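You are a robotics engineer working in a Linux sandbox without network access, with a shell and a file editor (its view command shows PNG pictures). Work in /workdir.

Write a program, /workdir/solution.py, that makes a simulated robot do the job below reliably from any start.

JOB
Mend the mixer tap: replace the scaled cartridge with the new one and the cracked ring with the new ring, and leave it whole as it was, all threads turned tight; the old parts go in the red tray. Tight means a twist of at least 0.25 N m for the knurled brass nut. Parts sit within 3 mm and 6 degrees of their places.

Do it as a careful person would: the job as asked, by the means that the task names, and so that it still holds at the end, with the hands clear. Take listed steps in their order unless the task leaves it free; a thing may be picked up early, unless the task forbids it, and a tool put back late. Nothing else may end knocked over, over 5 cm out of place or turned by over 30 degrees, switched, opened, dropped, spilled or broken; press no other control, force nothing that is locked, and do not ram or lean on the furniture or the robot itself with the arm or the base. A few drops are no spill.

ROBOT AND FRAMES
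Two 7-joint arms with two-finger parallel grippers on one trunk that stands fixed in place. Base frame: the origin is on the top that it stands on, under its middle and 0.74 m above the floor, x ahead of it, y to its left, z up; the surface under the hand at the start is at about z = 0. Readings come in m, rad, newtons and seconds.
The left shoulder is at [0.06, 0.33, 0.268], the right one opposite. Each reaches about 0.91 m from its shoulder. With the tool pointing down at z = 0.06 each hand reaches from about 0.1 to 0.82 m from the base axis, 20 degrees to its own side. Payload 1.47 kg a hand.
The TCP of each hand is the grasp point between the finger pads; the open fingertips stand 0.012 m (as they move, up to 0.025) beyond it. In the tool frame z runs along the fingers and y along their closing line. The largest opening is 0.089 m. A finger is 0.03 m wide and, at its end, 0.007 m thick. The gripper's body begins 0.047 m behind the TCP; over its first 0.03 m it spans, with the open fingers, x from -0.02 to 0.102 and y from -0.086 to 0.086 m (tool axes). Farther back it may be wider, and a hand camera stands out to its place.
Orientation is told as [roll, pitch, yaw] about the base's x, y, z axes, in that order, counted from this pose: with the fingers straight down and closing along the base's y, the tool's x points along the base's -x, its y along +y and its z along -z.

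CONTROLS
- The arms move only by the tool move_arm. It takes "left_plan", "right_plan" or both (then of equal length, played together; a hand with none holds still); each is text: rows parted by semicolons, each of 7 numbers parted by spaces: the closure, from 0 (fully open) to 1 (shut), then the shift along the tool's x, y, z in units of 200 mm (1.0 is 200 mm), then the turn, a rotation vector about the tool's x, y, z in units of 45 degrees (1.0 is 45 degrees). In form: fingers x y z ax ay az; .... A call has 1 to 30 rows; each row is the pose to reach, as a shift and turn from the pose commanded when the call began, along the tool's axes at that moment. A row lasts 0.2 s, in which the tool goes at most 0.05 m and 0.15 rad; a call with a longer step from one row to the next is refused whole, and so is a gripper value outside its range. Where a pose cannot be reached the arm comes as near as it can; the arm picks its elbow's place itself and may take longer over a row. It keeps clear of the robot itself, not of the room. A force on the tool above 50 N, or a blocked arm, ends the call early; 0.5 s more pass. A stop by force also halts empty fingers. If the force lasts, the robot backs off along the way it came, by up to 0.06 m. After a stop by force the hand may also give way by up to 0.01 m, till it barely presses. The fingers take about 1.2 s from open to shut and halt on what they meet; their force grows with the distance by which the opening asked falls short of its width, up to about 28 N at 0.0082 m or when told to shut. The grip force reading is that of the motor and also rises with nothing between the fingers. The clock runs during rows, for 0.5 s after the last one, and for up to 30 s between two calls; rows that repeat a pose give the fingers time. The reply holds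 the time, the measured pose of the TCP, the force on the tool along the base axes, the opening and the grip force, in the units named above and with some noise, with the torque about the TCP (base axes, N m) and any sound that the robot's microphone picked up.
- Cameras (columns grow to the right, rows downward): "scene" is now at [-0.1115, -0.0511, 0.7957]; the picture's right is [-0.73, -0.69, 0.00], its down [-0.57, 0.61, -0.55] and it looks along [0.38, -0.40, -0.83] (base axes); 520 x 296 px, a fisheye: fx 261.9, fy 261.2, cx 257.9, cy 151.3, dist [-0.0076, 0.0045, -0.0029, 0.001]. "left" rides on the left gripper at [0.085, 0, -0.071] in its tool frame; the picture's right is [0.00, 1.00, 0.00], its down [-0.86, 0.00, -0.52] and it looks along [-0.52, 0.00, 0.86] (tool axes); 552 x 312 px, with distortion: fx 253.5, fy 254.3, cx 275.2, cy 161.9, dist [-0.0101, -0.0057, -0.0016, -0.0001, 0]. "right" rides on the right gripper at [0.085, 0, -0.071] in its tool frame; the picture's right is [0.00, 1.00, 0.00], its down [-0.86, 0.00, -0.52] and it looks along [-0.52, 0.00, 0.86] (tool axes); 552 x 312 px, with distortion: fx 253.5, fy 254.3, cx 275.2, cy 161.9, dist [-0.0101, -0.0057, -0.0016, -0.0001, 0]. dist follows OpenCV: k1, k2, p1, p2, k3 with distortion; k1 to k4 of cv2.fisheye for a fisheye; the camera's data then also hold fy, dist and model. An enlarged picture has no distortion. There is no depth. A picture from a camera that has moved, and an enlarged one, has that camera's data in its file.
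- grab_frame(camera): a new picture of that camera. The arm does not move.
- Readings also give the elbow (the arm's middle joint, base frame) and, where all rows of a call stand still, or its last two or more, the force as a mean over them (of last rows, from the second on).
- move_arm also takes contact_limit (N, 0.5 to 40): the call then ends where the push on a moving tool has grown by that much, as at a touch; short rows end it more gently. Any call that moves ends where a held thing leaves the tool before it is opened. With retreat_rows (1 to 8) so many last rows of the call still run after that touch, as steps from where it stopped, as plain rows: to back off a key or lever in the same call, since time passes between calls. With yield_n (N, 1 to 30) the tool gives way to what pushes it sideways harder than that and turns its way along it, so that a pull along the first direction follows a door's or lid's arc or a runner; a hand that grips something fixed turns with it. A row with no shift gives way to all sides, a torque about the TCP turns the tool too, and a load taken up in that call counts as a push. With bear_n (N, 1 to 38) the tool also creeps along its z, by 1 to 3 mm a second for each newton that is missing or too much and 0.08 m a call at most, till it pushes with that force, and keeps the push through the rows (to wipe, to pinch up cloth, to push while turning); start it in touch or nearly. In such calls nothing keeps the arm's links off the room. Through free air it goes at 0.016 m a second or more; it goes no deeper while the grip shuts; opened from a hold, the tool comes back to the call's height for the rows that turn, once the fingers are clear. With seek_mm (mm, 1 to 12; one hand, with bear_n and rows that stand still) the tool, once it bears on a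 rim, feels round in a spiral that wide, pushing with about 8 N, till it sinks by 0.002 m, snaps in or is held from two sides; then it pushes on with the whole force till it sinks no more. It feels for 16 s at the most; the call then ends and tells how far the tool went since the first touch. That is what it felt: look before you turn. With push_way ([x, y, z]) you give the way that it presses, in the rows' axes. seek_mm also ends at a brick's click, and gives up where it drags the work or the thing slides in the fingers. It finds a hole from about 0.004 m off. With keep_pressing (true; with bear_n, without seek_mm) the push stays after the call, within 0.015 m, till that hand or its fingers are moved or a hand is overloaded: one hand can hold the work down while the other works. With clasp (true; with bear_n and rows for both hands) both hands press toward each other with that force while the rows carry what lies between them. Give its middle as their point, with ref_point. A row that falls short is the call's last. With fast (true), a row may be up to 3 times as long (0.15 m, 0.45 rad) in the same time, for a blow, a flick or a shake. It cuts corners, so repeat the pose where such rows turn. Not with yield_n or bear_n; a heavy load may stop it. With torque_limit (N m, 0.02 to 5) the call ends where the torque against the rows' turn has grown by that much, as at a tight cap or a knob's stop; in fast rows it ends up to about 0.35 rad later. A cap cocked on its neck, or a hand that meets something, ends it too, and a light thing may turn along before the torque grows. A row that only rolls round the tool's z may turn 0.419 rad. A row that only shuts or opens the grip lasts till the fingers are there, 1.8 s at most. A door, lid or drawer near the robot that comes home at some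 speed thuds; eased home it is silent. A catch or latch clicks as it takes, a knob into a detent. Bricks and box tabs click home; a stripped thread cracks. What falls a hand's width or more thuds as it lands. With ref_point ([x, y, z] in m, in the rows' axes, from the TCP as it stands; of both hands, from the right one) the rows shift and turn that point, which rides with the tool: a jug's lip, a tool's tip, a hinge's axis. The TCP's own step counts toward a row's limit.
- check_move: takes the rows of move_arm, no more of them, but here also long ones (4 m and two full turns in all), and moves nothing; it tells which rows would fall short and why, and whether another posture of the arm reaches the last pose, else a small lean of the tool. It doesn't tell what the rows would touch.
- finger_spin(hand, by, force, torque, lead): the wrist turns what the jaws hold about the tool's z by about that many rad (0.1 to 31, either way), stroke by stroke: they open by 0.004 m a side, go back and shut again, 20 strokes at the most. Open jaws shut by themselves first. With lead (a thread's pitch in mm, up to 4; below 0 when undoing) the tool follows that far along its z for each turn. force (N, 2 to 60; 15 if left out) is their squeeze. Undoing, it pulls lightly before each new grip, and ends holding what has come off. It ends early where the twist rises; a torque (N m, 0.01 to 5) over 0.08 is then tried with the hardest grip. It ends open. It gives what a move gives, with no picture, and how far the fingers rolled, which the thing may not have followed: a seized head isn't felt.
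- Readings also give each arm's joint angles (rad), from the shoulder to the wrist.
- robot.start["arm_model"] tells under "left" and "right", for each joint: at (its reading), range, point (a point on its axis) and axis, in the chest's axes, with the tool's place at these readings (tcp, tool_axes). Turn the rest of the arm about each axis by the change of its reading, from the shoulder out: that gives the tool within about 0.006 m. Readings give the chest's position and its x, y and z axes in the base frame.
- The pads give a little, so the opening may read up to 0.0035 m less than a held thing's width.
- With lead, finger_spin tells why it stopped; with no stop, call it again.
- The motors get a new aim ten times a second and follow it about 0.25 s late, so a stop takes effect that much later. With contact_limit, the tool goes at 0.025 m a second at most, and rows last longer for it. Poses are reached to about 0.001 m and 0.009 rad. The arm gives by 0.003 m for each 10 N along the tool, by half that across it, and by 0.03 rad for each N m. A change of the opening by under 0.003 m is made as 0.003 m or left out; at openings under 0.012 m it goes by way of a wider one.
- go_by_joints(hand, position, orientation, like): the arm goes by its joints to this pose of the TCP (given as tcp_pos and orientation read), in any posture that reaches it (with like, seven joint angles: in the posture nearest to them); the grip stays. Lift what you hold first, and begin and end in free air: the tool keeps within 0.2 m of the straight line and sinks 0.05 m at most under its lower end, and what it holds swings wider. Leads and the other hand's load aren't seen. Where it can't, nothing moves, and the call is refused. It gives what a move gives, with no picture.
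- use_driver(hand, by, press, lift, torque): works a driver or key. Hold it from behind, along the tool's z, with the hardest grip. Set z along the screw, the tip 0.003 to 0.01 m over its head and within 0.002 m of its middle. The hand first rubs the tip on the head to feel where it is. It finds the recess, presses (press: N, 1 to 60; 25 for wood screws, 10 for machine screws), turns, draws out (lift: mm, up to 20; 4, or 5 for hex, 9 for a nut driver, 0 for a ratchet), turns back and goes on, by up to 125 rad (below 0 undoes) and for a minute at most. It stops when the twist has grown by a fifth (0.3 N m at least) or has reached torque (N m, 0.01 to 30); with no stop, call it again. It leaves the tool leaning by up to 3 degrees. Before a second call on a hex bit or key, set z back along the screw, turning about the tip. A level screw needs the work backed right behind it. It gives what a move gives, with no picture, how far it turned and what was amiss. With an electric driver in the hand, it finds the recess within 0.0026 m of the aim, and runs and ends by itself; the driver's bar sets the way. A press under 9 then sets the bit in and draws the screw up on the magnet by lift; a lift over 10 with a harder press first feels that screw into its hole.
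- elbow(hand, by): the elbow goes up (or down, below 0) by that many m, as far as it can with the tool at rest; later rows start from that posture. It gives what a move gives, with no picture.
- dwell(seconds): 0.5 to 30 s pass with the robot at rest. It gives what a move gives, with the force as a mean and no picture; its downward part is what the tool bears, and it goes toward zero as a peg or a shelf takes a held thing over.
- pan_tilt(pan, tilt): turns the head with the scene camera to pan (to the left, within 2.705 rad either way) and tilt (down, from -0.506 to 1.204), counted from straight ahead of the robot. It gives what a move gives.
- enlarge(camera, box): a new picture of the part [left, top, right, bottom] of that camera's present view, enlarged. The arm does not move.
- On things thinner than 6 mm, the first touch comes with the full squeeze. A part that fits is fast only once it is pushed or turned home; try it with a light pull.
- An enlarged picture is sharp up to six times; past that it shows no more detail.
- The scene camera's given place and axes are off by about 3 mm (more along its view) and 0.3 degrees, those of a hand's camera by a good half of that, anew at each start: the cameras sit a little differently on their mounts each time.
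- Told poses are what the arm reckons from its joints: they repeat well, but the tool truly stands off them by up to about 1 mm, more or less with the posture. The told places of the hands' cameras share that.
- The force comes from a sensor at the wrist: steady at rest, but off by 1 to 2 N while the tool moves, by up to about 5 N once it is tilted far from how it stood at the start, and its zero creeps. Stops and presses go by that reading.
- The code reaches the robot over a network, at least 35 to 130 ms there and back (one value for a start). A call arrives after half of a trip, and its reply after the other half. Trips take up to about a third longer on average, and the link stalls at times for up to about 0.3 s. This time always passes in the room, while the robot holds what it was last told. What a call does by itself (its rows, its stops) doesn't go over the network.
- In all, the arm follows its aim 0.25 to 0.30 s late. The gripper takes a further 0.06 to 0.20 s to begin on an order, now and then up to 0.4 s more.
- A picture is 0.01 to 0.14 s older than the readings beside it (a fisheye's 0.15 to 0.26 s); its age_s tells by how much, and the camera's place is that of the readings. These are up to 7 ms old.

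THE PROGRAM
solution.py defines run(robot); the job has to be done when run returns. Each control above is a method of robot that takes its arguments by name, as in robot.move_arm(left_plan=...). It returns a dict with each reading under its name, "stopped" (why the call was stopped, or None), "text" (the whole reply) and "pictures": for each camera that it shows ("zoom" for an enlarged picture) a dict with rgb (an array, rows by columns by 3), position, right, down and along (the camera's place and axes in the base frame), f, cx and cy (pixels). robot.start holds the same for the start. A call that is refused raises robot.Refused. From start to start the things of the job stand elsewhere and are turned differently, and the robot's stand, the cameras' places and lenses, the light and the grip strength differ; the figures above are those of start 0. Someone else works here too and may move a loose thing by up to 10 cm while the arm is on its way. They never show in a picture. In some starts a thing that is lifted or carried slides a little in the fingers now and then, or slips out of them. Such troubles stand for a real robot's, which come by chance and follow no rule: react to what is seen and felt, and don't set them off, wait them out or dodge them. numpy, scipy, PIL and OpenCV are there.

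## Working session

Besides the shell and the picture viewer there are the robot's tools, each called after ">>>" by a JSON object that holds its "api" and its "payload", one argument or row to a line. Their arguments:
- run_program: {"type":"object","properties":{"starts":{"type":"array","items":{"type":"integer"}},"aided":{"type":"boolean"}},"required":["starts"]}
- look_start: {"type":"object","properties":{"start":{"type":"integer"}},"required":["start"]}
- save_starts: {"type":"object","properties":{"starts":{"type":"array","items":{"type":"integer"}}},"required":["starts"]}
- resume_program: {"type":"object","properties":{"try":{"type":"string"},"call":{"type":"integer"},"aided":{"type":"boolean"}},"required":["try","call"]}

Start 0 reads:
t: 0.0
left_tcp_pos: [0.3913, -0.0113, 0.3962]
left_orientation: [0.0, 0.0, 0.0]
left_contact_force: [0.1, 0.1, -0.1]
left_moment: [-0.01, 0.01, 0.0]
left_finger_gap: 0.0888
left_finger_force: 0.0
left_joint angles: [0.614, 0.021, 0.188, 1.534, -0.003, 1.587, -2.339]
left_elbow: [0.1011, 0.289, 0.5599]
right_tcp_pos: [0.3377, -0.5024, 0.4275]
right_orientation: [0.0, 0.0, 0.0]
right_contact_force: [0.0, 0.1, 0.0]
right_moment: [-0.02, -0.01, 0.0]
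right_finger_gap: 0.0888
right_finger_force: 0.1
right_joint angles: [-1.054, -0.485, 0.335, 1.89, 0.155, 1.71, 2.409]
right_elbow: [0.029, -0.241, 0.55]
chest position: [-0.0002, -0.0001, 0.2682]
chest axes: [[1.0, 0.0, 0.0], [0.0, 1.0, 0.0], [0.0, 0.0, 1.0]]
head pan, tilt: [-0.812, 0.988]
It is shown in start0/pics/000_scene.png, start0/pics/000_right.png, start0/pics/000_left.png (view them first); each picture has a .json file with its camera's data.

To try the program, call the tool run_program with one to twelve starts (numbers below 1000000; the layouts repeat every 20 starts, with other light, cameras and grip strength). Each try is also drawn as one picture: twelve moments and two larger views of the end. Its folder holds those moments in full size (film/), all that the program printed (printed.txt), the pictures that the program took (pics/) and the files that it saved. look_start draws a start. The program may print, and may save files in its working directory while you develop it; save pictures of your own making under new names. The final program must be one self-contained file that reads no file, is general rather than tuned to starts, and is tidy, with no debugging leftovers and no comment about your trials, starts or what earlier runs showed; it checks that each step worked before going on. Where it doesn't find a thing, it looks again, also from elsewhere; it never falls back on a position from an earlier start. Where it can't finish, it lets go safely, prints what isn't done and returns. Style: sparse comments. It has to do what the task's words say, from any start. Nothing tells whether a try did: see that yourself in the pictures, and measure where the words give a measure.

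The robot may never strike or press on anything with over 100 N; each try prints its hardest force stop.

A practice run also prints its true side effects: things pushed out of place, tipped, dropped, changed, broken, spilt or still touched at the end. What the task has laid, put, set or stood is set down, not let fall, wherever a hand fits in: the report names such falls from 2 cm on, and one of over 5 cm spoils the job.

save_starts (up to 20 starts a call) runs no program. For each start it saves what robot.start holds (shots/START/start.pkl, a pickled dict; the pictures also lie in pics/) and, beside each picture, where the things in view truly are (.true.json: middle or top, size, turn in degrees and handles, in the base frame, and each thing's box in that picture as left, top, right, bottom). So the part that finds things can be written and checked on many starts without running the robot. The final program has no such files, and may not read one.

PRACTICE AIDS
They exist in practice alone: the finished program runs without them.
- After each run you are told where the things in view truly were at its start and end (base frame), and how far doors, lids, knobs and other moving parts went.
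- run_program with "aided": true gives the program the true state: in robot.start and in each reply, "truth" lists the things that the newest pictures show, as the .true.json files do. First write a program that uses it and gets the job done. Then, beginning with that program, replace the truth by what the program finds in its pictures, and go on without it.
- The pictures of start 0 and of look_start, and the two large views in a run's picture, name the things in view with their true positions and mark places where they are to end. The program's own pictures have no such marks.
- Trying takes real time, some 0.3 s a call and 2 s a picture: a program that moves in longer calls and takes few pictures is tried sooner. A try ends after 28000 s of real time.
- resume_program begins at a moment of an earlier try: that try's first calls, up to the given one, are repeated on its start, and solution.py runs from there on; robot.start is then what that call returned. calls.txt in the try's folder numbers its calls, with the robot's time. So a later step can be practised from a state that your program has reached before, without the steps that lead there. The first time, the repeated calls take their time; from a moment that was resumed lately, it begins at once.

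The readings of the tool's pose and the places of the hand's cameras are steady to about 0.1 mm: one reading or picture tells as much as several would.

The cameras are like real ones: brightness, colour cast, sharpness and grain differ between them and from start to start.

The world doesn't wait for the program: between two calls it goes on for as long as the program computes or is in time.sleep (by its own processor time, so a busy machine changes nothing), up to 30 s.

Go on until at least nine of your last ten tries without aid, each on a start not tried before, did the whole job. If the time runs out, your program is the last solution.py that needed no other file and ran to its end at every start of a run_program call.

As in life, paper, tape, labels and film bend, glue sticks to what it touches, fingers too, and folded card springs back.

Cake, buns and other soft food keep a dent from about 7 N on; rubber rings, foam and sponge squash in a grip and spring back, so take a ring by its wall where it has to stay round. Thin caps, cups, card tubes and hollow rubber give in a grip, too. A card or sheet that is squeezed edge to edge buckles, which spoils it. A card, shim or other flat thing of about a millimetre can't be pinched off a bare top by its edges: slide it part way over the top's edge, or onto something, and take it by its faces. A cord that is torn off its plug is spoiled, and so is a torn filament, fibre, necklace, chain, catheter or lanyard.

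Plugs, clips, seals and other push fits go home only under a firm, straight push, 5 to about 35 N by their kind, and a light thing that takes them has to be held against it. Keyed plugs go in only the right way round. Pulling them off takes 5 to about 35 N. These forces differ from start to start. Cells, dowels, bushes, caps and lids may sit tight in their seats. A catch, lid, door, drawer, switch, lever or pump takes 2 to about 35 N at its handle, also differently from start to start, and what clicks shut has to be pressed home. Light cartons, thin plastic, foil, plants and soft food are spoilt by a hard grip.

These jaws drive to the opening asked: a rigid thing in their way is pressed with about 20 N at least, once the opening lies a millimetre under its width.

```bash
cd /workdir; ls -laR . | head -50; for f in start0/pics/*.json; do echo $f; cat $f; echo; done; nproc; free -g; python3 --version
```

```text
.:
total 16
drwxr-xr-x  4 agent agent 4096 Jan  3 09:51 .
drwxr-xr-x 22 root  root  4096 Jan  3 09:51 ..
drwxr-xr-x  2 agent agent 4096 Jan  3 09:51 pics
drwxr-xr-x  3 agent agent 4096 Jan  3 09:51 start0

./pics:
total 8
drwxr-xr-x 2 agent agent 4096 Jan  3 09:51 .
drwxr-xr-x 4 agent agent 4096 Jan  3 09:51 ..

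./start0:
total 12
drwxr-xr-x 3 agent agent 4096 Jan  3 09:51 .
drwxr-xr-x 4 agent agent 4096 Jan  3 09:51 ..
drwxr-xr-x 2 agent agent 4096 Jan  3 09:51 pics

./start0/pics:
total 680
drwxr-xr-x 2 agent agent   4096 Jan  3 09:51 .
drwxr-xr-x 3 agent agent   4096 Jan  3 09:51 ..
-rw-r--r-- 1 agent agent    279 Jan  1  1970 000_left.json
-rw-r--r-- 1 agent agent 257957 Jan  1  1970 000_left.png
-rw-r--r-- 1 agent agent    279 Jan  1  1970 000_right.json
-rw-r--r-- 1 agent agent 207838 Jan  1  1970 000_right.png
-rw-r--r-- 1 agent agent    276 Jan  1  1970 000_scene.json
-rw-r--r-- 1 agent agent 208858 Jan  1  1970 000_scene.png
start0/pics/000_left.json
{"position": [0.3058, -0.0117, 0.4661], "right": [-0.0011, 1.0, -0.0013], "down": [0.8548, 0.0016, 0.5189], "along": [0.5189, -0.0006, -0.8548], "f": 253.5, "cx": 275.2, "cy": 161.9, "fy": 254.3, "dist": [-0.0101, -0.0057, -0.0016, -0.0001, 0], "model": "radial", "age_s": 0.025}
start0/pics/000_right.json
{"position": [0.2532, -0.5005, 0.4983], "right": [-0.0007, 1.0, -0.0019], "down": [0.8549, 0.0015, 0.5187], "along": [0.5187, -0.0012, -0.8549], "f": 253.5, "cx": 275.2, "cy": 161.9, "fy": 254.3, "dist": [-0.0101, -0.0057, -0.0016, -0.0001, 0], "model": "radial", "age_s": 0.018}
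start0/pics/000_scene.json
{"position": [-0.1115, -0.0511, 0.7957], "right": [-0.7259, -0.6878, 0.0], "down": [-0.574, 0.6059, -0.5509], "along": [0.3789, -0.3999, -0.8346], "f": 261.9, "cx": 257.9, "cy": 151.3, "fy": 261.2, "dist": [-0.0076, 0.0045, -0.0029, 0.001], "model": "fisheye", "age_s": 0.185}
2
               total        used        free      shared  buff/cache   available
Mem:               3           0           3           0           0           3
Swap:              0           0           0
Python 3.13.15
```

View /workdir/start0/pics/000_scene.png

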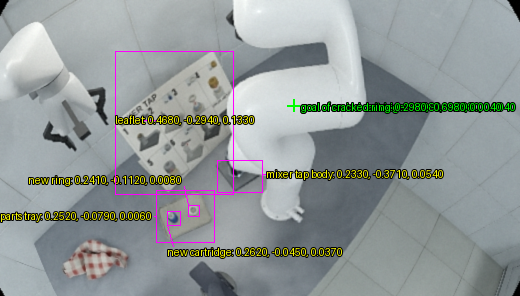

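View /workdir/start0/pics/000_right.png

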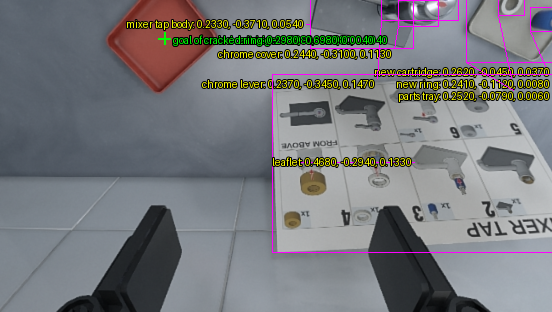

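View /workdir/start0/pics/000_left.png

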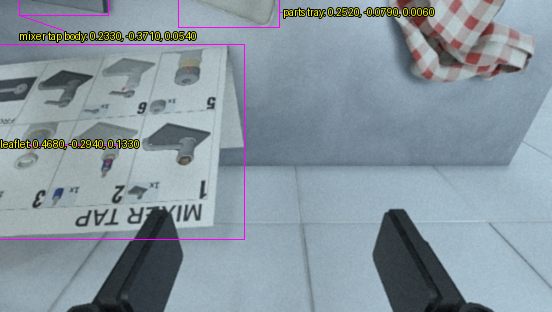

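>>> {"api": "save_starts", "payload": {
  "starts": [0,1,2,3,4,5,6,7,8,9,10,11,12,13,14,15,16,17,18,19]
}}

```text
shots/0: start.pkl, pics/000_scene.true.json, pics/000_right.true.json, pics/000_left.true.json
shots/1: start.pkl, pics/000_scene.true.json, pics/000_right.true.json, pics/000_left.true.json
shots/2: start.pkl, pics/000_scene.true.json, pics/000_right.true.json, pics/000_left.true.json
shots/3: start.pkl, pics/000_scene.true.json, pics/000_right.true.json, pics/000_left.true.json
shots/4: start.pkl, pics/000_scene.true.json, pics/000_right.true.json, pics/000_left.true.json
shots/5: start.pkl, pics/000_scene.true.json, pics/000_right.true.json, pics/000_left.true.json
shots/6: start.pkl, pics/000_scene.true.json, pics/000_right.true.json, pics/000_left.true.json
shots/7: start.pkl, pics/000_scene.true.json, pics/000_right.true.json, pics/000_left.true.json
shots/8: start.pkl, pics/000_scene.true.json, pics/000_right.true.json, pics/000_left.true.json
shots/9: start.pkl, pics/000_scene.true.json, pics/000_right.true.json, pics/000_left.true.json
shots/10: start.pkl, pics/000_scene.true.json, pics/000_right.true.json, pics/000_left.true.json
shots/11: start.pkl, pics/000_scene.true.json, pics/000_right.true.json, pics/000_left.true.json
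shots/12: start.pkl, pics/000_scene.true.json, pics/000_right.true.json, pics/000_left.true.json
shots/13: start.pkl, pics/000_scene.true.json, pics/000_right.true.json, pics/000_left.true.json
shots/14: start.pkl, pics/000_scene.true.json, pics/000_right.true.json, pics/000_left.true.json
shots/15: start.pkl, pics/000_scene.true.json, pics/000_right.true.json, pics/000_left.true.json
shots/16: start.pkl, pics/000_scene.true.json, pics/000_right.true.json, pics/000_left.true.json
shots/17: start.pkl, pics/000_scene.true.json, pics/000_right.true.json, pics/000_left.true.json
shots/18: start.pkl, pics/000_scene.true.json, pics/000_right.true.json, pics/000_left.true.json
shots/19: start.pkl, pics/000_scene.true.json, pics/000_right.true.json, pics/000_left.true.json
```

>>> {"api": "look_start", "payload": {
  "start": 1
}}

```text
t: 0.0
left_tcp_pos: [0.3865, 0.2544, 0.3248]
left_orientation: [0.0, -0.004, 0.004]
left_contact_force: [0.0, 0.0, 0.0]
left_moment: [0.0, 0.0, 0.0]
left_finger_gap: 0.0887
left_finger_force: 0.0
left_joint angles: [1.419, -0.831, -0.787, 2.185, -0.552, 1.606, -2.337]
left_elbow: [0.0669, 0.525, 0.4931]
right_tcp_pos: [0.3624, -0.1486, 0.3921]
right_orientation: [0.002, 0.0, 0.0]
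right_contact_force: [-0.1, 0.0, 0.0]
right_moment: [0.0, -0.01, 0.0]
right_finger_gap: 0.0887
right_finger_force: 0.1
right_joint angles: [0.99, -0.429, -0.333, 1.958, -0.136, 1.59, -2.459]
right_elbow: [0.032, -0.4041, 0.5549]
chest position: [-0.0003, -0.0002, 0.2682]
chest axes: [[1.0, 0.0004, 0.0], [-0.0004, 1.0, 0.0], [0.0, 0.0, 1.0]]
head pan, tilt: [0.105, 1.025]
pictures: runs/002_start1/pics/000_scene.png, runs/002_start1/pics/000_right.png, runs/002_start1/pics/000_left.png
```

```bash
cd /workdir; ls -R shots/0 runs; for f in shots/0/pics/*.true.json; do echo $f; cat $f; echo; done; python3 -c "
import pickle
d=pickle.load(open('shots/0/start.pkl','rb'))
for k,v in d.items():
    if k=='pictures':
        for c,p in v.items(): print(c,{kk:(vv if kk!='rgb' else vv.shape) for kk,vv in p.items()})
    else: print(k,':',v)
"; pip list 2>/dev/null
```

```text
runs:
002_start1

runs/002_start1:
pics

runs/002_start1/pics:
000_left.json
000_left.png
000_right.json
000_right.png
000_scene.json
000_scene.png

shots/0:
pics
start.pkl

shots/0/pics:
000_left.json
000_left.png
000_left.true.json
000_right.json
000_right.png
000_right.true.json
000_scene.json
000_scene.png
000_scene.true.json
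shots/0/pics/000_left.true.json
{"time_s": 0.0, "things": [{"name": "mixer tap body", "centre": [0.233, -0.371, 0.054], "size": [0.214, 0.12, 0.107], "yaw": -100.0, "tilt": 0, "foot_top_z": [0.0, 0.107], "box": [19, -4, 108, 15]}, {"name": "new cartridge", "centre": [0.262, -0.045, 0.037], "size": [0.03, 0.033, 0.066], "yaw": -109.0, "tilt": 0, "foot_top_z": [0.004, 0.07]}, {"name": "new ring", "centre": [0.241, -0.112, 0.008], "size": [0.034, 0.034, 0.008], "yaw": -109.0, "tilt": 0, "foot_top_z": [0.004, 0.012]}, {"name": "chrome cover", "centre": [0.244, -0.31, 0.113], "size": [0.054, 0.054, 0.036], "yaw": -100.0, "tilt": 0, "foot_top_z": [0.095, 0.131]}, {"name": "chrome lever", "centre": [0.237, -0.345, 0.147], "size": [0.108, 0.038, 0.028], "yaw": -100.0, "tilt": 0, "foot_top_z": [0.133, 0.161]}, {"name": "scrap tray", "top": [0.298, -0.698, 0.004], "size": [0.154, 0.114], "yaw": -53.0}, {"name": "leaflet", "centre": [0.468, -0.294, 0.133], "size": [0.42, 0.193, 0.265], "yaw": -86.0, "tilt": 0, "foot_top_z": [0.0, 0.265], "box": [-10, 44, 244, 239]}, {"name": "parts tray", "centre": [0.252, -0.079, 0.006], "size": [0.16, 0.12, 0.011], "yaw": -109.0, "tilt": 0, "foot_top_z": [0.0, 0.011], "box": [178, -5, 279, 27]}]}
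shots/0/pics/000_right.true.json
{"time_s": 0.0, "things": [{"name": "mixer tap body", "centre": [0.233, -0.371, 0.054], "size": [0.214, 0.12, 0.107], "yaw": -100.0, "tilt": 0, "foot_top_z": [0.0, 0.107], "box": [310, -5, 413, 48]}, {"name": "new cartridge", "centre": [0.262, -0.045, 0.037], "size": [0.03, 0.033, 0.066], "yaw": -109.0, "tilt": 0, "foot_top_z": [0.004, 0.07], "box": [530, 7, 560, 31]}, {"name": "new ring", "centre": [0.241, -0.112, 0.008], "size": [0.034, 0.034, 0.008], "yaw": -109.0, "tilt": 0, "foot_top_z": [0.004, 0.012], "box": [498, -3, 524, 15]}, {"name": "chrome cover", "centre": [0.244, -0.31, 0.113], "size": [0.054, 0.054, 0.036], "yaw": -100.0, "tilt": 0, "foot_top_z": [0.095, 0.131], "box": [398, 0, 438, 26]}, {"name": "chrome lever", "centre": [0.237, -0.345, 0.147], "size": [0.108, 0.038, 0.028], "yaw": -100.0, "tilt": 0, "foot_top_z": [0.133, 0.161], "box": [381, -5, 458, 20]}, {"name": "scrap tray", "top": [0.298, -0.698, 0.004], "size": [0.154, 0.114], "yaw": -53.0}, {"name": "leaflet", "centre": [0.468, -0.294, 0.133], "size": [0.42, 0.193, 0.265], "yaw": -86.0, "tilt": 0, "foot_top_z": [0.0, 0.265], "box": [272, 74, 561, 252]}, {"name": "parts tray", "centre": [0.252, -0.079, 0.006], "size": [0.16, 0.12, 0.011], "yaw": -109.0, "tilt": 0, "foot_top_z": [0.0, 0.011], "box": [466, -4, 561, 62]}]}
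shots/0/pics/000_scene.true.json
{"time_s": 0.0, "things": [{"name": "mixer tap body", "centre": [0.233, -0.371, 0.054], "size": [0.214, 0.12, 0.107], "yaw": -100.0, "tilt": 0, "foot_top_z": [0.0, 0.107], "box": [217, 160, 262, 192]}, {"name": "new cartridge", "centre": [0.262, -0.045, 0.037], "size": [0.03, 0.033, 0.066], "yaw": -109.0, "tilt": 0, "foot_top_z": [0.004, 0.07], "box": [167, 211, 180, 225]}, {"name": "new ring", "centre": [0.241, -0.112, 0.008], "size": [0.034, 0.034, 0.008], "yaw": -109.0, "tilt": 0, "foot_top_z": [0.004, 0.012], "box": [188, 205, 199, 216]}, {"name": "chrome cover", "centre": [0.244, -0.31, 0.113], "size": [0.054, 0.054, 0.036], "yaw": -100.0, "tilt": 0, "foot_top_z": [0.095, 0.131]}, {"name": "chrome lever", "centre": [0.237, -0.345, 0.147], "size": [0.108, 0.038, 0.028], "yaw": -100.0, "tilt": 0, "foot_top_z": [0.133, 0.161]}, {"name": "scrap tray", "top": [0.298, -0.698, 0.004], "size": [0.154, 0.114], "yaw": -53.0}, {"name": "leaflet", "centre": [0.468, -0.294, 0.133], "size": [0.42, 0.193, 0.265], "yaw": -86.0, "tilt": 0, "foot_top_z": [0.0, 0.265], "box": [115, 51, 233, 194]}, {"name": "parts tray", "centre": [0.252, -0.079, 0.006], "size": [0.16, 0.12, 0.011], "yaw": -109.0, "tilt": 0, "foot_top_z": [0.0, 0.011], "box": [156, 190, 214, 242]}]}
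stopped : None
text : t: 0.0
left_tcp_pos: [0.3913, -0.0113, 0.3962]
left_orientation: [0.0, 0.0, 0.0]
left_contact_force: [0.1, 0.1, -0.1]
left_moment: [-0.01, 0.01, 0.0]
left_finger_gap: 0.0888
left_finger_force: 0.0
left_joint angles: [0.614, 0.021, 0.188, 1.534, -0.003, 1.587, -2.339]
left_elbow: [0.1011, 0.289, 0.5599]
right_tcp_pos: [0.3377, -0.5024, 0.4275]
right_orientation: [0.0, 0.0, 0.0]
right_contact_force: [0.0, 0.1, 0.0]
right_moment: [-0.02, -0.01, 0.0]
right_finger_gap: 0.0888
right_finger_force: 0.1
right_joint angles: [-1.054, -0.485, 0.335, 1.89, 0.155, 1.71, 2.409]
right_elbow: [0.029, -0.241, 0.55]
chest position: [-0.0002, -0.0001, 0.2682]
chest axes: [[1.0, 0.0, 0.0], [0.0, 1.0, 0.0], [0.0, 0.0, 1.0]]
head pan, tilt: [-0.812, 0.988]
t : 0.0
left_tcp_pos : [0.3913, -0.0113, 0.3962]
left_orientation : [0.0, 0.0, 0.0]
left_contact_force : [0.1, 0.1, -0.1]
left_moment : [-0.01, 0.01, 0.0]
left_finger_gap : 0.0888
left_finger_force : 0.0
left_joint angles : [0.614, 0.021, 0.188, 1.534, -0.003, 1.587, -2.339]
left_elbow : [0.1011, 0.289, 0.5599]
right_tcp_pos : [0.3377, -0.5024, 0.4275]
right_orientation : [0.0, 0.0, 0.0]
right_contact_force : [0.0, 0.1, 0.0]
right_moment : [-0.02, -0.01, 0.0]
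right_finger_gap : 0.0888
right_finger_force : 0.1
right_joint angles : [-1.054, -0.485, 0.335, 1.89, 0.155, 1.71, 2.409]
right_elbow : [0.029, -0.241, 0.55]
chest position : [-0.0002, -0.0001, 0.2682]
chest axes : [[1.0, 0.0, 0.0], [0.0, 1.0, 0.0], [0.0, 0.0, 1.0]]
head pan, tilt : [-0.812, 0.988]
scene {'position': array([-0.1115, -0.0511,  0.7957]), 'right': array([-0.7259, -0.6878,  0.    ]), 'down': array([-0.574 ,  0.6059, -0.5509]), 'along': array([ 0.3789, -0.3999, -0.8346]), 'f': 261.9, 'cx': 257.9, 'cy': 151.3, 'fy': 261.2, 'dist': array([-0.0076,  0.0045, -0.0029,  0.001 ]), 'model': 'fisheye', 'age_s': 0.185, 'rgb': (296, 520, 3)}
right {'position': array([ 0.2532, -0.5005,  0.4983]), 'right': array([-7.0e-04,  1.0e+00, -1.9e-03]), 'down': array([0.8549, 0.0015, 0.5187]), 'along': array([ 0.5187, -0.0012, -0.8549]), 'f': 253.5, 'cx': 275.2, 'cy': 161.9, 'fy': 254.3, 'dist': array([-0.0101, -0.0057, -0.0016, -0.0001,  0.    ]), 'model': 'radial', 'age_s': 0.018, 'rgb': (312, 552, 3)}
left {'position': array([ 0.3058, -0.0117,  0.4661]), 'right': array([-0.0011,  1.    , -0.0013]), 'down': array([0.8548, 0.0016, 0.5189]), 'along': array([ 5.189e-01, -6.000e-04, -8.548e-01]), 'f': 253.5, 'cx': 275.2, 'cy': 161.9, 'fy': 254.3, 'dist': array([-0.0101, -0.0057, -0.0016, -0.0001,  0.    ]), 'model': 'radial', 'age_s': 0.025, 'rgb': (312, 552, 3)}
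arm_model : {'left': {'at': [0.61366, 0.02042, 0.18937, 1.53449, -0.00384, 1.58616, -2.33804], 'range': [[-3.05433, 3.05433], [-2.02458, 2.05949], [-3.05433, 3.05433], [-0.05236, 3.15905], [-3.05433, 3.05433], [-1.65806, 3.10669], [-3.05433, 3.05433]], 'point': [[0.06, 0.33, 0.0], [0.06, 0.33, 0.0], [0.0649, 0.3265, 0.293], [0.1014, 0.2888, 0.2919], [0.3386, 0.0436, 0.3749], [0.3386, 0.0436, 0.3749], [0.3915, -0.0112, 0.278]], 'axis': [[0.0, 0.0, -1.0], [0.5758, 0.8176, 0.0], [-0.0167, 0.0118, -0.9998], [0.7193, 0.6946, -0.0039], [-0.6946, 0.7192, -0.0161], [0.7193, 0.6947, 0.0], [-0.0006, 0.0006, 1.0]], 'slides': [False, False, False, False, False, False, False], 'tcp': [0.3915, -0.0113, 0.1282], 'tool_axes': [[-1.0, -0.0007, -0.0005], [-0.0007, 1.0, -0.0006], [0.0006, -0.0006, -1.0]]}, 'right': {'at': [-1.05366, -0.48573, 0.33493, 1.89037, 0.15551, 1.71112, 2.40821], 'range': [[-3.05433, 3.05433], [-2.02458, 2.05949], [-3.05433, 3.05433], [-0.05236, 3.15905], [-3.05433, 3.05433], [-1.65806, 3.10669], [-3.05433, 3.05433]], 'point': [[0.06, -0.33, 0.0], [0.06, -0.33, 0.0], [-0.0076, -0.2111, 0.2592], [0.0291, -0.2407, 0.2823], [0.2811, -0.4514, 0.4063], [0.2811, -0.4514, 0.4063], [0.3376, -0.5023, 0.3094]], 'axis': [[0.0, 0.0, 1.0], [0.8692, 0.4945, 0.0], [-0.2308, 0.4057, 0.8844], [0.6772, 0.7197, -0.1534], [0.7358, -0.6624, 0.1408], [0.669, 0.7432, -0.0002], [0.0006, -0.0008, -1.0]], 'slides': [False, False, False, False, False, False, False], 'tcp': [0.3377, -0.5025, 0.1596], 'tool_axes': [[-1.0, -0.0004, -0.0006], [-0.0004, 1.0, -0.0008], [0.0006, -0.0008, -1.0]]}}
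```

View /workdir/runs/002_start1/pics/000_scene.png

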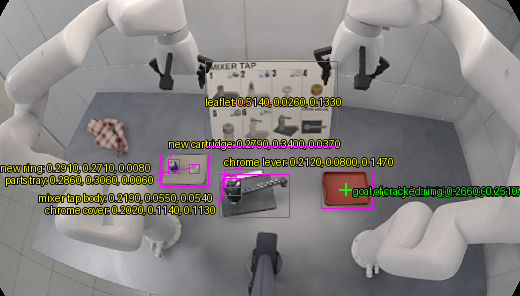

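```bash
cd /workdir; cat > survey.py <<'E'
import json,pickle,numpy as np
from PIL import Image
ims=[]
for s in range(20):
    d=pickle.load(open(f'shots/{s}/start.pkl','rb'))
    T={}
    for c in ['scene','left','right']:
        for t in json.load(open(f'shots/{s}/pics/000_{c}.true.json'))['things']: T[t['name']]=t
    print('---',s,'L',d['left_tcp_pos'],'R',d['right_tcp_pos'],d['head pan, tilt'],d['chest position'], d['left_joint angles'], d['right_joint angles'])
    for n,t in T.items():
        print('   ',n,t.get('centre',t.get('top')),t['size'],t['yaw'],t.get('foot_top_z'))
    ims.append(d['pictures']['scene']['rgb'])
for k in range(2):
    W=np.zeros((296*4,520*3,3),np.uint8)
    for i in range(10):
        im=ims[k*10+i]
        W[(i//3)*296:(i//3)*296+im.shape[0],(i%3)*520:(i%3)*520+im.shape[1]]=im
    Image.fromarray(W).save(f'pics/survey{k}.png')
E
python3 survey.py
```

```text
--- 0 L [0.3913, -0.0113, 0.3962] R [0.3377, -0.5024, 0.4275] [-0.812, 0.988] [-0.0002, -0.0001, 0.2682] [0.614, 0.021, 0.188, 1.534, -0.003, 1.587, -2.339] [-1.054, -0.485, 0.335, 1.89, 0.155, 1.71, 2.409]
    mixer tap body [0.233, -0.371, 0.054] [0.214, 0.12, 0.107] -100.0 [0.0, 0.107]
    new cartridge [0.262, -0.045, 0.037] [0.03, 0.033, 0.066] -109.0 [0.004, 0.07]
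    new ring [0.241, -0.112, 0.008] [0.034, 0.034, 0.008] -109.0 [0.004, 0.012]
    chrome cover [0.244, -0.31, 0.113] [0.054, 0.054, 0.036] -100.0 [0.095, 0.131]
    chrome lever [0.237, -0.345, 0.147] [0.108, 0.038, 0.028] -100.0 [0.133, 0.161]
    scrap tray [0.298, -0.698, 0.004] [0.154, 0.114] -53.0 None
    leaflet [0.468, -0.294, 0.133] [0.42, 0.193, 0.265] -86.0 [0.0, 0.265]
    parts tray [0.252, -0.079, 0.006] [0.16, 0.12, 0.011] -109.0 [0.0, 0.011]
--- 1 L [0.3865, 0.2544, 0.3248] R [0.3624, -0.1486, 0.3921] [0.105, 1.025] [-0.0003, -0.0002, 0.2682] [1.419, -0.831, -0.787, 2.185, -0.552, 1.606, -2.337] [0.99, -0.429, -0.333, 1.958, -0.136, 1.59, -2.459]
    mixer tap body [0.219, 0.055, 0.054] [0.214, 0.12, 0.107] -74.0 [0.0, 0.107]
    new cartridge [0.279, 0.34, 0.037] [0.03, 0.033, 0.066] -82.0 [0.004, 0.07]
    new ring [0.291, 0.271, 0.008] [0.034, 0.034, 0.008] -82.0 [0.004, 0.012]
    chrome cover [0.202, 0.114, 0.113] [0.054, 0.054, 0.036] -74.0 [0.095, 0.131]
    chrome lever [0.212, 0.08, 0.147] [0.108, 0.038, 0.028] -74.0 [0.133, 0.161]
    scrap tray [0.266, -0.251, 0.004] [0.154, 0.114] -85.0 None
    parts tray [0.286, 0.306, 0.006] [0.16, 0.12, 0.011] -82.0 [0.0, 0.011]
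    leaflet [0.514, 0.026, 0.133] [0.42, 0.193, 0.265] -82.0 [0.0, 0.265]
    red tray [0.266, -0.251, 0.013] [0.16, 0.12, 0.025] -85.0 [0.0, 0.025]
--- 2 L [0.3395, 0.1967, 0.378] R [0.3541, -0.1658, 0.3523] [-0.227, 1.026] [-0.0, 0.0, 0.2682] [1.11, -0.634, -0.436, 2.105, -0.255, 1.623, -2.402] [0.998, -0.517, -0.361, 2.131, -0.175, 1.501, -2.45]
    mixer tap body [0.405, 0.065, 0.054] [0.214, 0.12, 0.107] -126.0 [0.0, 0.107]
    new cartridge [0.407, 0.344, 0.037] [0.03, 0.033, 0.066] -88.0 [0.004, 0.07]
    new ring [0.411, 0.274, 0.008] [0.034, 0.034, 0.008] -88.0 [0.004, 0.012]
    chrome cover [0.441, 0.115, 0.113] [0.054, 0.054, 0.036] -126.0 [0.095, 0.131]
    chrome lever [0.42, 0.087, 0.147] [0.108, 0.038, 0.028] -126.0 [0.133, 0.161]
    scrap tray [0.344, -0.27, 0.004] [0.154, 0.114] -76.0 None
    red tray [0.344, -0.27, 0.013] [0.16, 0.12, 0.025] -76.0 [0.0, 0.025]
    parts tray [0.41, 0.309, 0.006] [0.16, 0.12, 0.011] -88.0 [0.0, 0.011]
    leaflet [0.632, -0.025, 0.133] [0.42, 0.193, 0.265] -89.0 [0.0, 0.265]
--- 3 L [0.4625, -0.0016, 0.3526] R [0.3974, -0.5008, 0.3866] [-0.442, 0.74] [-0.0, -0.0001, 0.2681] [0.546, 0.161, 0.161, 1.491, -0.026, 1.492, -2.435] [-1.136, -0.379, 0.518, 1.902, 0.183, 1.573, 2.491]
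    mixer tap body [0.238, -0.255, 0.054] [0.214, 0.12, 0.107] -133.0 [0.0, 0.107]
    new cartridge [0.335, 0.054, 0.037] [0.03, 0.033, 0.066] -82.0 [0.004, 0.07]
    new ring [0.347, -0.015, 0.008] [0.034, 0.034, 0.008] -82.0 [0.004, 0.012]
    chrome cover [0.28, -0.21, 0.113] [0.054, 0.054, 0.036] -133.0 [0.095, 0.131]
    chrome lever [0.256, -0.235, 0.147] [0.108, 0.038, 0.028] -133.0 [0.133, 0.161]
    leaflet [0.536, -0.15, 0.133] [0.42, 0.193, 0.265] -89.0 [0.0, 0.265]
    parts tray [0.342, 0.02, 0.006] [0.16, 0.12, 0.011] -82.0 [0.0, 0.011]
    red tray [0.256, -0.561, 0.013] [0.16, 0.12, 0.025] -97.0 [0.0, 0.025]
--- 4 L [0.3917, -0.0198, 0.3635] R [0.3841, -0.5373, 0.3228] [-0.496, 0.899] [0.0, 0.0001, 0.2682] [0.733, 0.019, 0.08, 1.63, -0.003, 1.491, -2.328] [-1.007, -0.347, 0.367, 2.093, 0.124, 1.375, 2.457]
    mixer tap body [0.23, -0.192, 0.054] [0.214, 0.12, 0.107] -116.0 [0.0, 0.107]
    new cartridge [0.261, 0.148, 0.037] [0.03, 0.033, 0.066] -86.0 [0.004, 0.07]
    new ring [0.268, 0.078, 0.008] [0.034, 0.034, 0.008] -86.0 [0.004, 0.012]
    chrome cover [0.257, -0.137, 0.113] [0.054, 0.054, 0.036] -116.0 [0.095, 0.131]
    chrome lever [0.242, -0.168, 0.147] [0.108, 0.038, 0.028] -116.0 [0.133, 0.161]
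    leaflet [0.473, -0.22, 0.133] [0.42, 0.193, 0.265] -85.0 [0.0, 0.265]
    red tray [0.247, -0.453, 0.013] [0.16, 0.12, 0.025] -101.0 [0.0, 0.025]
    parts tray [0.265, 0.113, 0.006] [0.16, 0.12, 0.011] -86.0 [0.0, 0.011]
--- 5 L [0.365, 0.1419, 0.415] R [0.3498, -0.176, 0.4225] [0.236, 1.065] [-0.0001, -0.0, 0.268] [1.155, -0.412, -0.44, 1.857, -0.173, 1.658, -2.41] [1.131, -0.515, -0.428, 1.904, -0.208, 1.71, -2.417]
    mixer tap body [0.26, 0.007, 0.054] [0.214, 0.12, 0.107] -74.0 [0.0, 0.107]
    new cartridge [0.387, 0.334, 0.037] [0.03, 0.033, 0.066] -67.0 [0.004, 0.07]
    new ring [0.416, 0.27, 0.008] [0.034, 0.034, 0.008] -67.0 [0.004, 0.012]
    chrome cover [0.243, 0.067, 0.113] [0.054, 0.054, 0.036] -74.0 [0.095, 0.131]
    chrome lever [0.253, 0.033, 0.147] [0.108, 0.038, 0.028] -74.0 [0.133, 0.161]
    scrap tray [0.363, -0.3, 0.004] [0.154, 0.114] -99.0 None
    leaflet [0.572, -0.102, 0.133] [0.42, 0.193, 0.265] -86.0 [0.0, 0.265]
    red tray [0.363, -0.3, 0.013] [0.16, 0.12, 0.025] -99.0 [0.0, 0.025]
    parts tray [0.402, 0.302, 0.006] [0.16, 0.12, 0.011] -67.0 [0.0, 0.011]
--- 6 L [0.386, -0.0679, 0.3631] R [0.3946, -0.419, 0.3992] [-0.775, 1.201] [-0.0001, -0.0002, 0.2679] [0.843, 0.136, 0.047, 1.489, -0.005, 1.517, -2.251] [-1.103, -0.532, 0.581, 1.939, 0.283, 1.658, 2.58]
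    mixer tap body [0.255, -0.184, 0.054] [0.214, 0.12, 0.107] -94.0 [0.0, 0.107]
    new cartridge [0.244, 0.088, 0.037] [0.03, 0.033, 0.066] -97.0 [0.004, 0.07]
    new ring [0.237, 0.018, 0.008] [0.034, 0.034, 0.008] -97.0 [0.004, 0.012]
    chrome cover [0.26, -0.122, 0.113] [0.054, 0.054, 0.036] -94.0 [0.095, 0.131]
    chrome lever [0.257, -0.157, 0.147] [0.108, 0.038, 0.028] -94.0 [0.133, 0.161]
    leaflet [0.459, -0.196, 0.133] [0.42, 0.193, 0.265] -87.0 [0.0, 0.265]
    parts tray [0.241, 0.053, 0.006] [0.16, 0.12, 0.011] -97.0 [0.0, 0.011]
    red tray [0.271, -0.569, 0.013] [0.16, 0.12, 0.025] -95.0 [0.0, 0.025]
--- 7 L [0.3884, -0.0539, 0.3313] R [0.3737, -0.52, 0.3671] [-0.311, 0.644] [0.0, 0.0, 0.2678] [0.749, 0.089, 0.122, 1.641, -0.012, 1.41, -2.267] [-1.035, -0.401, 0.38, 2.004, 0.147, 1.517, 2.45]
    mixer tap body [0.3, -0.299, 0.054] [0.214, 0.12, 0.107] -100.0 [0.0, 0.107]
    new cartridge [0.346, 0.019, 0.037] [0.03, 0.033, 0.066] -99.0 [0.004, 0.07]
    new ring [0.337, -0.051, 0.008] [0.034, 0.034, 0.008] -99.0 [0.004, 0.012]
    chrome cover [0.311, -0.238, 0.113] [0.054, 0.054, 0.036] -100.0 [0.095, 0.131]
    chrome lever [0.305, -0.272, 0.147] [0.108, 0.038, 0.028] -100.0 [0.133, 0.161]
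    scrap tray [0.401, -0.558, 0.004] [0.154, 0.114] -107.0 None
    leaflet [0.56, -0.166, 0.133] [0.42, 0.193, 0.265] -99.0 [0.0, 0.265]
    parts tray [0.342, -0.016, 0.006] [0.16, 0.12, 0.011] -99.0 [0.0, 0.011]
    red tray [0.401, -0.558, 0.013] [0.16, 0.12, 0.025] -107.0 [0.0, 0.025]
--- 8 L [0.367, 0.1365, 0.4122] R [0.3772, -0.1071, 0.4007] [0.002, 0.864] [-0.0001, 0.0, 0.2679] [1.096, -0.387, -0.398, 1.857, -0.147, 1.642, -2.428] [0.827, -0.281, -0.175, 1.829, -0.047, 1.59, -2.48]
    mixer tap body [0.386, 0.046, 0.054] [0.214, 0.12, 0.107] -56.0 [0.0, 0.107]
    new cartridge [0.424, 0.314, 0.037] [0.03, 0.033, 0.066] -72.0 [0.004, 0.07]
    new ring [0.447, 0.248, 0.008] [0.034, 0.034, 0.008] -72.0 [0.004, 0.012]
    chrome cover [0.351, 0.097, 0.113] [0.054, 0.054, 0.036] -56.0 [0.095, 0.131]
    chrome lever [0.371, 0.068, 0.147] [0.108, 0.038, 0.028] -56.0 [0.133, 0.161]
    scrap tray [0.445, -0.238, 0.004] [0.154, 0.114] -97.0 None
    leaflet [0.641, -0.03, 0.133] [0.42, 0.193, 0.265] -92.0 [0.0, 0.265]
    red tray [0.445, -0.238, 0.013] [0.16, 0.12, 0.025] -97.0 [0.0, 0.025]
    parts tray [0.436, 0.281, 0.006] [0.16, 0.12, 0.011] -72.0 [0.0, 0.011]
--- 9 L [0.36, 0.1537, 0.4148] R [0.3466, -0.1823, 0.3936] [0.134, 1.058] [-0.0002, -0.0, 0.268] [1.138, -0.449, -0.431, 1.885, -0.183, 1.667, -2.416] [1.114, -0.565, -0.428, 2.023, -0.225, 1.642, -2.41]
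    mixer tap body [0.266, 0.007, 0.054] [0.214, 0.12, 0.107] -142.0 [0.0, 0.107]
    new cartridge [0.344, 0.312, 0.037] [0.03, 0.033, 0.066] -101.0 [0.004, 0.07]
    new ring [0.333, 0.243, 0.008] [0.034, 0.034, 0.008] -101.0 [0.004, 0.012]
    chrome cover [0.315, 0.046, 0.113] [0.054, 0.054, 0.036] -142.0 [0.095, 0.131]
    chrome lever [0.287, 0.024, 0.147] [0.108, 0.038, 0.028] -142.0 [0.133, 0.161]
    scrap tray [0.381, -0.269, 0.004] [0.154, 0.114] -90.0 None
    leaflet [0.567, 0.07, 0.133] [0.42, 0.193, 0.265] -86.0 [0.0, 0.265]
    red tray [0.381, -0.269, 0.013] [0.16, 0.12, 0.025] -90.0 [0.0, 0.025]
    parts tray [0.34, 0.277, 0.006] [0.16, 0.12, 0.011] -101.0 [0.0, 0.011]
--- 10 L [0.3892, -0.0419, 0.3259] R [0.3669, -0.554, 0.3265] [-1.021, 1.168] [0.0, 0.0001, 0.268] [0.672, 0.061, 0.182, 1.688, -0.01, 1.393, -2.286] [-0.866, -0.34, 0.199, 2.093, 0.063, 1.388, 2.449]
    mixer tap body [0.32, -0.323, 0.054] [0.214, 0.12, 0.107] -138.0 [0.0, 0.107]
    new cartridge [0.371, -0.01, 0.037] [0.03, 0.033, 0.066] -100.0 [0.004, 0.07]
    new ring [0.361, -0.079, 0.008] [0.034, 0.034, 0.008] -100.0 [0.004, 0.012]
    chrome cover [0.366, -0.281, 0.113] [0.054, 0.054, 0.036] -138.0 [0.095, 0.131]
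    chrome lever [0.34, -0.305, 0.147] [0.108, 0.038, 0.028] -138.0 [0.133, 0.161]
    scrap tray [0.336, -0.563, 0.004] [0.154, 0.114] -120.0 None
    red tray [0.336, -0.563, 0.013] [0.16, 0.12, 0.025] -120.0 [0.0, 0.025]
    parts tray [0.367, -0.044, 0.006] [0.16, 0.12, 0.011] -100.0 [0.0, 0.011]
    leaflet [0.565, -0.298, 0.133] [0.42, 0.193, 0.265] -87.0 [0.0, 0.265]
--- 11 L [0.3904, -0.0262, 0.3872] R [0.3636, -0.3796, 0.3207] [-1.037, 0.827] [-0.0, -0.0, 0.2682] [0.738, 0.051, 0.086, 1.525, -0.002, 1.566, -2.314] [-0.843, -0.688, 0.482, 2.292, 0.3, 1.482, 2.655]
    mixer tap body [0.242, -0.255, 0.054] [0.214, 0.12, 0.107] -128.0 [0.0, 0.107]
    new cartridge [0.277, 0.017, 0.037] [0.03, 0.033, 0.066] -71.0 [0.004, 0.07]
    new ring [0.302, -0.048, 0.008] [0.034, 0.034, 0.008] -71.0 [0.004, 0.012]
    chrome cover [0.28, -0.206, 0.113] [0.054, 0.054, 0.036] -128.0 [0.095, 0.131]
    chrome lever [0.259, -0.233, 0.147] [0.108, 0.038, 0.028] -128.0 [0.133, 0.161]
    leaflet [0.529, -0.17, 0.133] [0.42, 0.193, 0.265] -89.0 [0.0, 0.265]
    red tray [0.247, -0.576, 0.013] [0.16, 0.12, 0.025] -96.0 [0.0, 0.025]
    parts tray [0.29, -0.015, 0.006] [0.16, 0.12, 0.011] -71.0 [0.0, 0.011]
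--- 12 L [0.2973, 0.2548, 0.4261] R [0.3857, -0.0678, 0.3543] [0.087, 0.745] [-0.0001, -0.0001, 0.2679] [1.147, -0.817, -0.41, 2.039, -0.309, 1.862, -2.375] [0.658, -0.202, 0.017, 1.894, 0.003, 1.449, -2.468]
    mixer tap body [0.265, 0.087, 0.054] [0.214, 0.12, 0.107] -73.0 [0.0, 0.107]
    new cartridge [0.351, 0.38, 0.037] [0.03, 0.033, 0.066] -97.0 [0.004, 0.07]
    new ring [0.344, 0.311, 0.008] [0.034, 0.034, 0.008] -97.0 [0.004, 0.012]
    chrome cover [0.246, 0.146, 0.113] [0.054, 0.054, 0.036] -73.0 [0.095, 0.131]
    chrome lever [0.257, 0.113, 0.147] [0.108, 0.038, 0.028] -73.0 [0.133, 0.161]
    scrap tray [0.371, -0.178, 0.004] [0.154, 0.114] -70.0 None
    red tray [0.371, -0.178, 0.013] [0.16, 0.12, 0.025] -70.0 [0.0, 0.025]
    leaflet [0.57, 0.155, 0.133] [0.42, 0.193, 0.265] -87.0 [0.0, 0.265]
    parts tray [0.348, 0.345, 0.006] [0.16, 0.12, 0.011] -97.0 [0.0, 0.011]
--- 13 L [0.3721, 0.122, 0.3965] R [0.3558, -0.1632, 0.3589] [0.403, 1.201] [-0.0, 0.0, 0.2679] [0.691, -0.321, -0.082, 1.881, -0.026, 1.583, -2.527] [1.115, -0.525, -0.438, 2.1, -0.215, 1.527, -2.403]
    mixer tap body [0.339, 0.012, 0.054] [0.214, 0.12, 0.107] -140.0 [0.0, 0.107]
    new cartridge [0.385, 0.347, 0.037] [0.03, 0.033, 0.066] -79.0 [0.004, 0.07]
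    new ring [0.399, 0.279, 0.008] [0.034, 0.034, 0.008] -79.0 [0.004, 0.012]
    chrome cover [0.386, 0.051, 0.113] [0.054, 0.054, 0.036] -140.0 [0.095, 0.131]
    chrome lever [0.359, 0.029, 0.147] [0.108, 0.038, 0.028] -140.0 [0.133, 0.161]
    scrap tray [0.396, -0.224, 0.004] [0.154, 0.114] -90.0 None
    red tray [0.396, -0.224, 0.013] [0.16, 0.12, 0.025] -90.0 [0.0, 0.025]
    leaflet [0.588, 0.079, 0.133] [0.42, 0.193, 0.265] -87.0 [0.0, 0.265]
    parts tray [0.393, 0.313, 0.006] [0.16, 0.12, 0.011] -79.0 [0.0, 0.011]
--- 14 L [0.4626, -0.0181, 0.355] R [0.3529, -0.5158, 0.3449] [-0.112, 0.892] [0.0002, 0.0001, 0.268] [0.572, 0.202, 0.164, 1.429, -0.033, 1.511, -2.405] [-1.023, -0.48, 0.349, 2.129, 0.159, 1.468, 2.414]
    mixer tap body [0.334, -0.38, 0.054] [0.214, 0.12, 0.107] -127.0 [0.0, 0.107]
    new cartridge [0.333, -0.027, 0.037] [0.03, 0.033, 0.066] -80.0 [0.004, 0.07]
    new ring [0.346, -0.095, 0.008] [0.034, 0.034, 0.008] -80.0 [0.004, 0.012]
    chrome cover [0.371, -0.33, 0.113] [0.054, 0.054, 0.036] -127.0 [0.095, 0.131]
    chrome lever [0.35, -0.358, 0.147] [0.108, 0.038, 0.028] -127.0 [0.133, 0.161]
    scrap tray [0.342, -0.647, 0.004] [0.154, 0.114] -92.0 None
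    red tray [0.342, -0.647, 0.013] [0.16, 0.12, 0.025] -92.0 [0.0, 0.025]
    leaflet [0.587, -0.374, 0.133] [0.42, 0.193, 0.265] -91.0 [0.0, 0.265]
    parts tray [0.34, -0.061, 0.006] [0.16, 0.12, 0.011] -80.0 [0.0, 0.011]
--- 15 L [0.372, 0.1228, 0.3714] R [0.3919, -0.2463, 0.3234] [0.166, 0.993] [-0.0001, 0.0001, 0.268] [0.895, -0.353, -0.244, 1.97, -0.084, 1.513, -2.471] [1.3, -0.714, -0.744, 2.183, -0.459, 1.529, -2.428]
    mixer tap body [0.309, -0.033, 0.054] [0.214, 0.12, 0.107] -95.0 [0.0, 0.107]
    new cartridge [0.383, 0.297, 0.037] [0.03, 0.033, 0.066] -100.0 [0.004, 0.07]
    new ring [0.373, 0.228, 0.008] [0.034, 0.034, 0.008] -100.0 [0.004, 0.012]
    chrome cover [0.314, 0.029, 0.113] [0.054, 0.054, 0.036] -95.0 [0.095, 0.131]
    chrome lever [0.311, -0.006, 0.147] [0.108, 0.038, 0.028] -95.0 [0.133, 0.161]
    scrap tray [0.321, -0.312, 0.004] [0.154, 0.114] -104.0 None
    leaflet [0.525, -0.092, 0.133] [0.42, 0.193, 0.265] -91.0 [0.0, 0.265]
    red tray [0.321, -0.312, 0.013] [0.16, 0.12, 0.025] -104.0 [0.0, 0.025]
    parts tray [0.378, 0.263, 0.006] [0.16, 0.12, 0.011] -100.0 [0.0, 0.011]
--- 16 L [0.4626, -0.0076, 0.3581] R [0.3453, -0.4311, 0.3408] [-0.658, 1.141] [0.0001, 0.0, 0.2681] [0.501, 0.18, 0.227, 1.454, -0.04, 1.511, -2.416] [-0.843, -0.648, 0.347, 2.248, 0.208, 1.513, 2.567]
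    mixer tap body [0.284, -0.314, 0.054] [0.214, 0.12, 0.107] -99.0 [0.0, 0.107]
    new cartridge [0.276, 0.068, 0.037] [0.03, 0.033, 0.066] -85.0 [0.004, 0.07]
    new ring [0.285, -0.001, 0.008] [0.034, 0.034, 0.008] -85.0 [0.004, 0.012]
    chrome cover [0.294, -0.253, 0.113] [0.054, 0.054, 0.036] -99.0 [0.095, 0.131]
    chrome lever [0.289, -0.287, 0.147] [0.108, 0.038, 0.028] -99.0 [0.133, 0.161]
    scrap tray [0.25, -0.596, 0.004] [0.154, 0.114] -82.0 None
    leaflet [0.489, -0.208, 0.133] [0.42, 0.193, 0.265] -94.0 [0.0, 0.265]
    red tray [0.25, -0.596, 0.013] [0.16, 0.12, 0.025] -82.0 [0.0, 0.025]
    parts tray [0.281, 0.034, 0.006] [0.16, 0.12, 0.011] -85.0 [0.0, 0.011]
--- 17 L [0.3756, 0.2702, 0.3212] R [0.3711, -0.1244, 0.414] [0.244, 1.065] [-0.0001, -0.0001, 0.2681] [1.386, -0.895, -0.766, 2.227, -0.572, 1.635, -2.34] [1.002, -0.335, -0.323, 1.824, -0.105, 1.637, -2.454]
    mixer tap body [0.309, 0.107, 0.054] [0.214, 0.12, 0.107] -48.0 [0.0, 0.107]
    new cartridge [0.361, 0.367, 0.037] [0.03, 0.033, 0.066] -95.0 [0.004, 0.07]
    new ring [0.356, 0.298, 0.008] [0.034, 0.034, 0.008] -95.0 [0.004, 0.012]
    chrome cover [0.267, 0.153, 0.113] [0.054, 0.054, 0.036] -48.0 [0.095, 0.131]
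    chrome lever [0.291, 0.127, 0.147] [0.108, 0.038, 0.028] -48.0 [0.133, 0.161]
    scrap tray [0.306, -0.246, 0.004] [0.154, 0.114] -103.0 None
    parts tray [0.359, 0.332, 0.006] [0.16, 0.12, 0.011] -95.0 [0.0, 0.011]
    leaflet [0.568, 0.084, 0.133] [0.42, 0.193, 0.265] -97.0 [0.0, 0.265]
    red tray [0.306, -0.246, 0.013] [0.16, 0.12, 0.025] -103.0 [0.0, 0.025]
--- 18 L [0.3884, 0.0498, 0.3002] R [0.3377, -0.1987, 0.3743] [-0.536, 0.916] [-0.0, -0.0001, 0.268] [0.654, -0.161, 0.047, 2.007, 0.009, 1.295, -2.442] [1.108, -0.646, -0.436, 2.122, -0.257, 1.618, -2.402]
    mixer tap body [0.201, -0.033, 0.054] [0.214, 0.12, 0.107] -109.0 [0.0, 0.107]
    new cartridge [0.348, 0.287, 0.037] [0.03, 0.033, 0.066] -68.0 [0.004, 0.07]
    new ring [0.375, 0.222, 0.008] [0.034, 0.034, 0.008] -68.0 [0.004, 0.012]
    chrome cover [0.221, 0.026, 0.113] [0.054, 0.054, 0.036] -109.0 [0.095, 0.131]
    chrome lever [0.209, -0.007, 0.147] [0.108, 0.038, 0.028] -109.0 [0.133, 0.161]
    scrap tray [0.314, -0.291, 0.004] [0.154, 0.114] -104.0 None
    leaflet [0.536, -0.145, 0.133] [0.42, 0.193, 0.265] -97.0 [0.0, 0.265]
    parts tray [0.362, 0.255, 0.006] [0.16, 0.12, 0.011] -68.0 [0.0, 0.011]
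    red tray [0.314, -0.291, 0.013] [0.16, 0.12, 0.025] -104.0 [0.0, 0.025]
--- 19 L [0.3767, 0.1064, 0.3784] R [0.3507, -0.1732, 0.3251] [0.309, 1.103] [-0.0001, 0.0, 0.268] [0.674, -0.293, -0.049, 1.909, -0.012, 1.525, -2.513] [1.07, -0.571, -0.429, 2.231, -0.229, 1.443, -2.41]
    mixer tap body [0.375, -0.004, 0.054] [0.214, 0.12, 0.107] -81.0 [0.0, 0.107]
    new cartridge [0.401, 0.317, 0.037] [0.03, 0.033, 0.066] -107.0 [0.004, 0.07]
    new ring [0.382, 0.25, 0.008] [0.034, 0.034, 0.008] -107.0 [0.004, 0.012]
    chrome cover [0.365, 0.057, 0.113] [0.054, 0.054, 0.036] -81.0 [0.095, 0.131]
    chrome lever [0.371, 0.022, 0.147] [0.108, 0.038, 0.028] -81.0 [0.133, 0.161]
    scrap tray [0.352, -0.282, 0.004] [0.154, 0.114] -96.0 None
    red tray [0.352, -0.282, 0.013] [0.16, 0.12, 0.025] -96.0 [0.0, 0.025]
    leaflet [0.588, -0.07, 0.133] [0.42, 0.193, 0.265] -88.0 [0.0, 0.265]
    parts tray [0.392, 0.283, 0.006] [0.16, 0.12, 0.011] -107.0 [0.0, 0.011]
```

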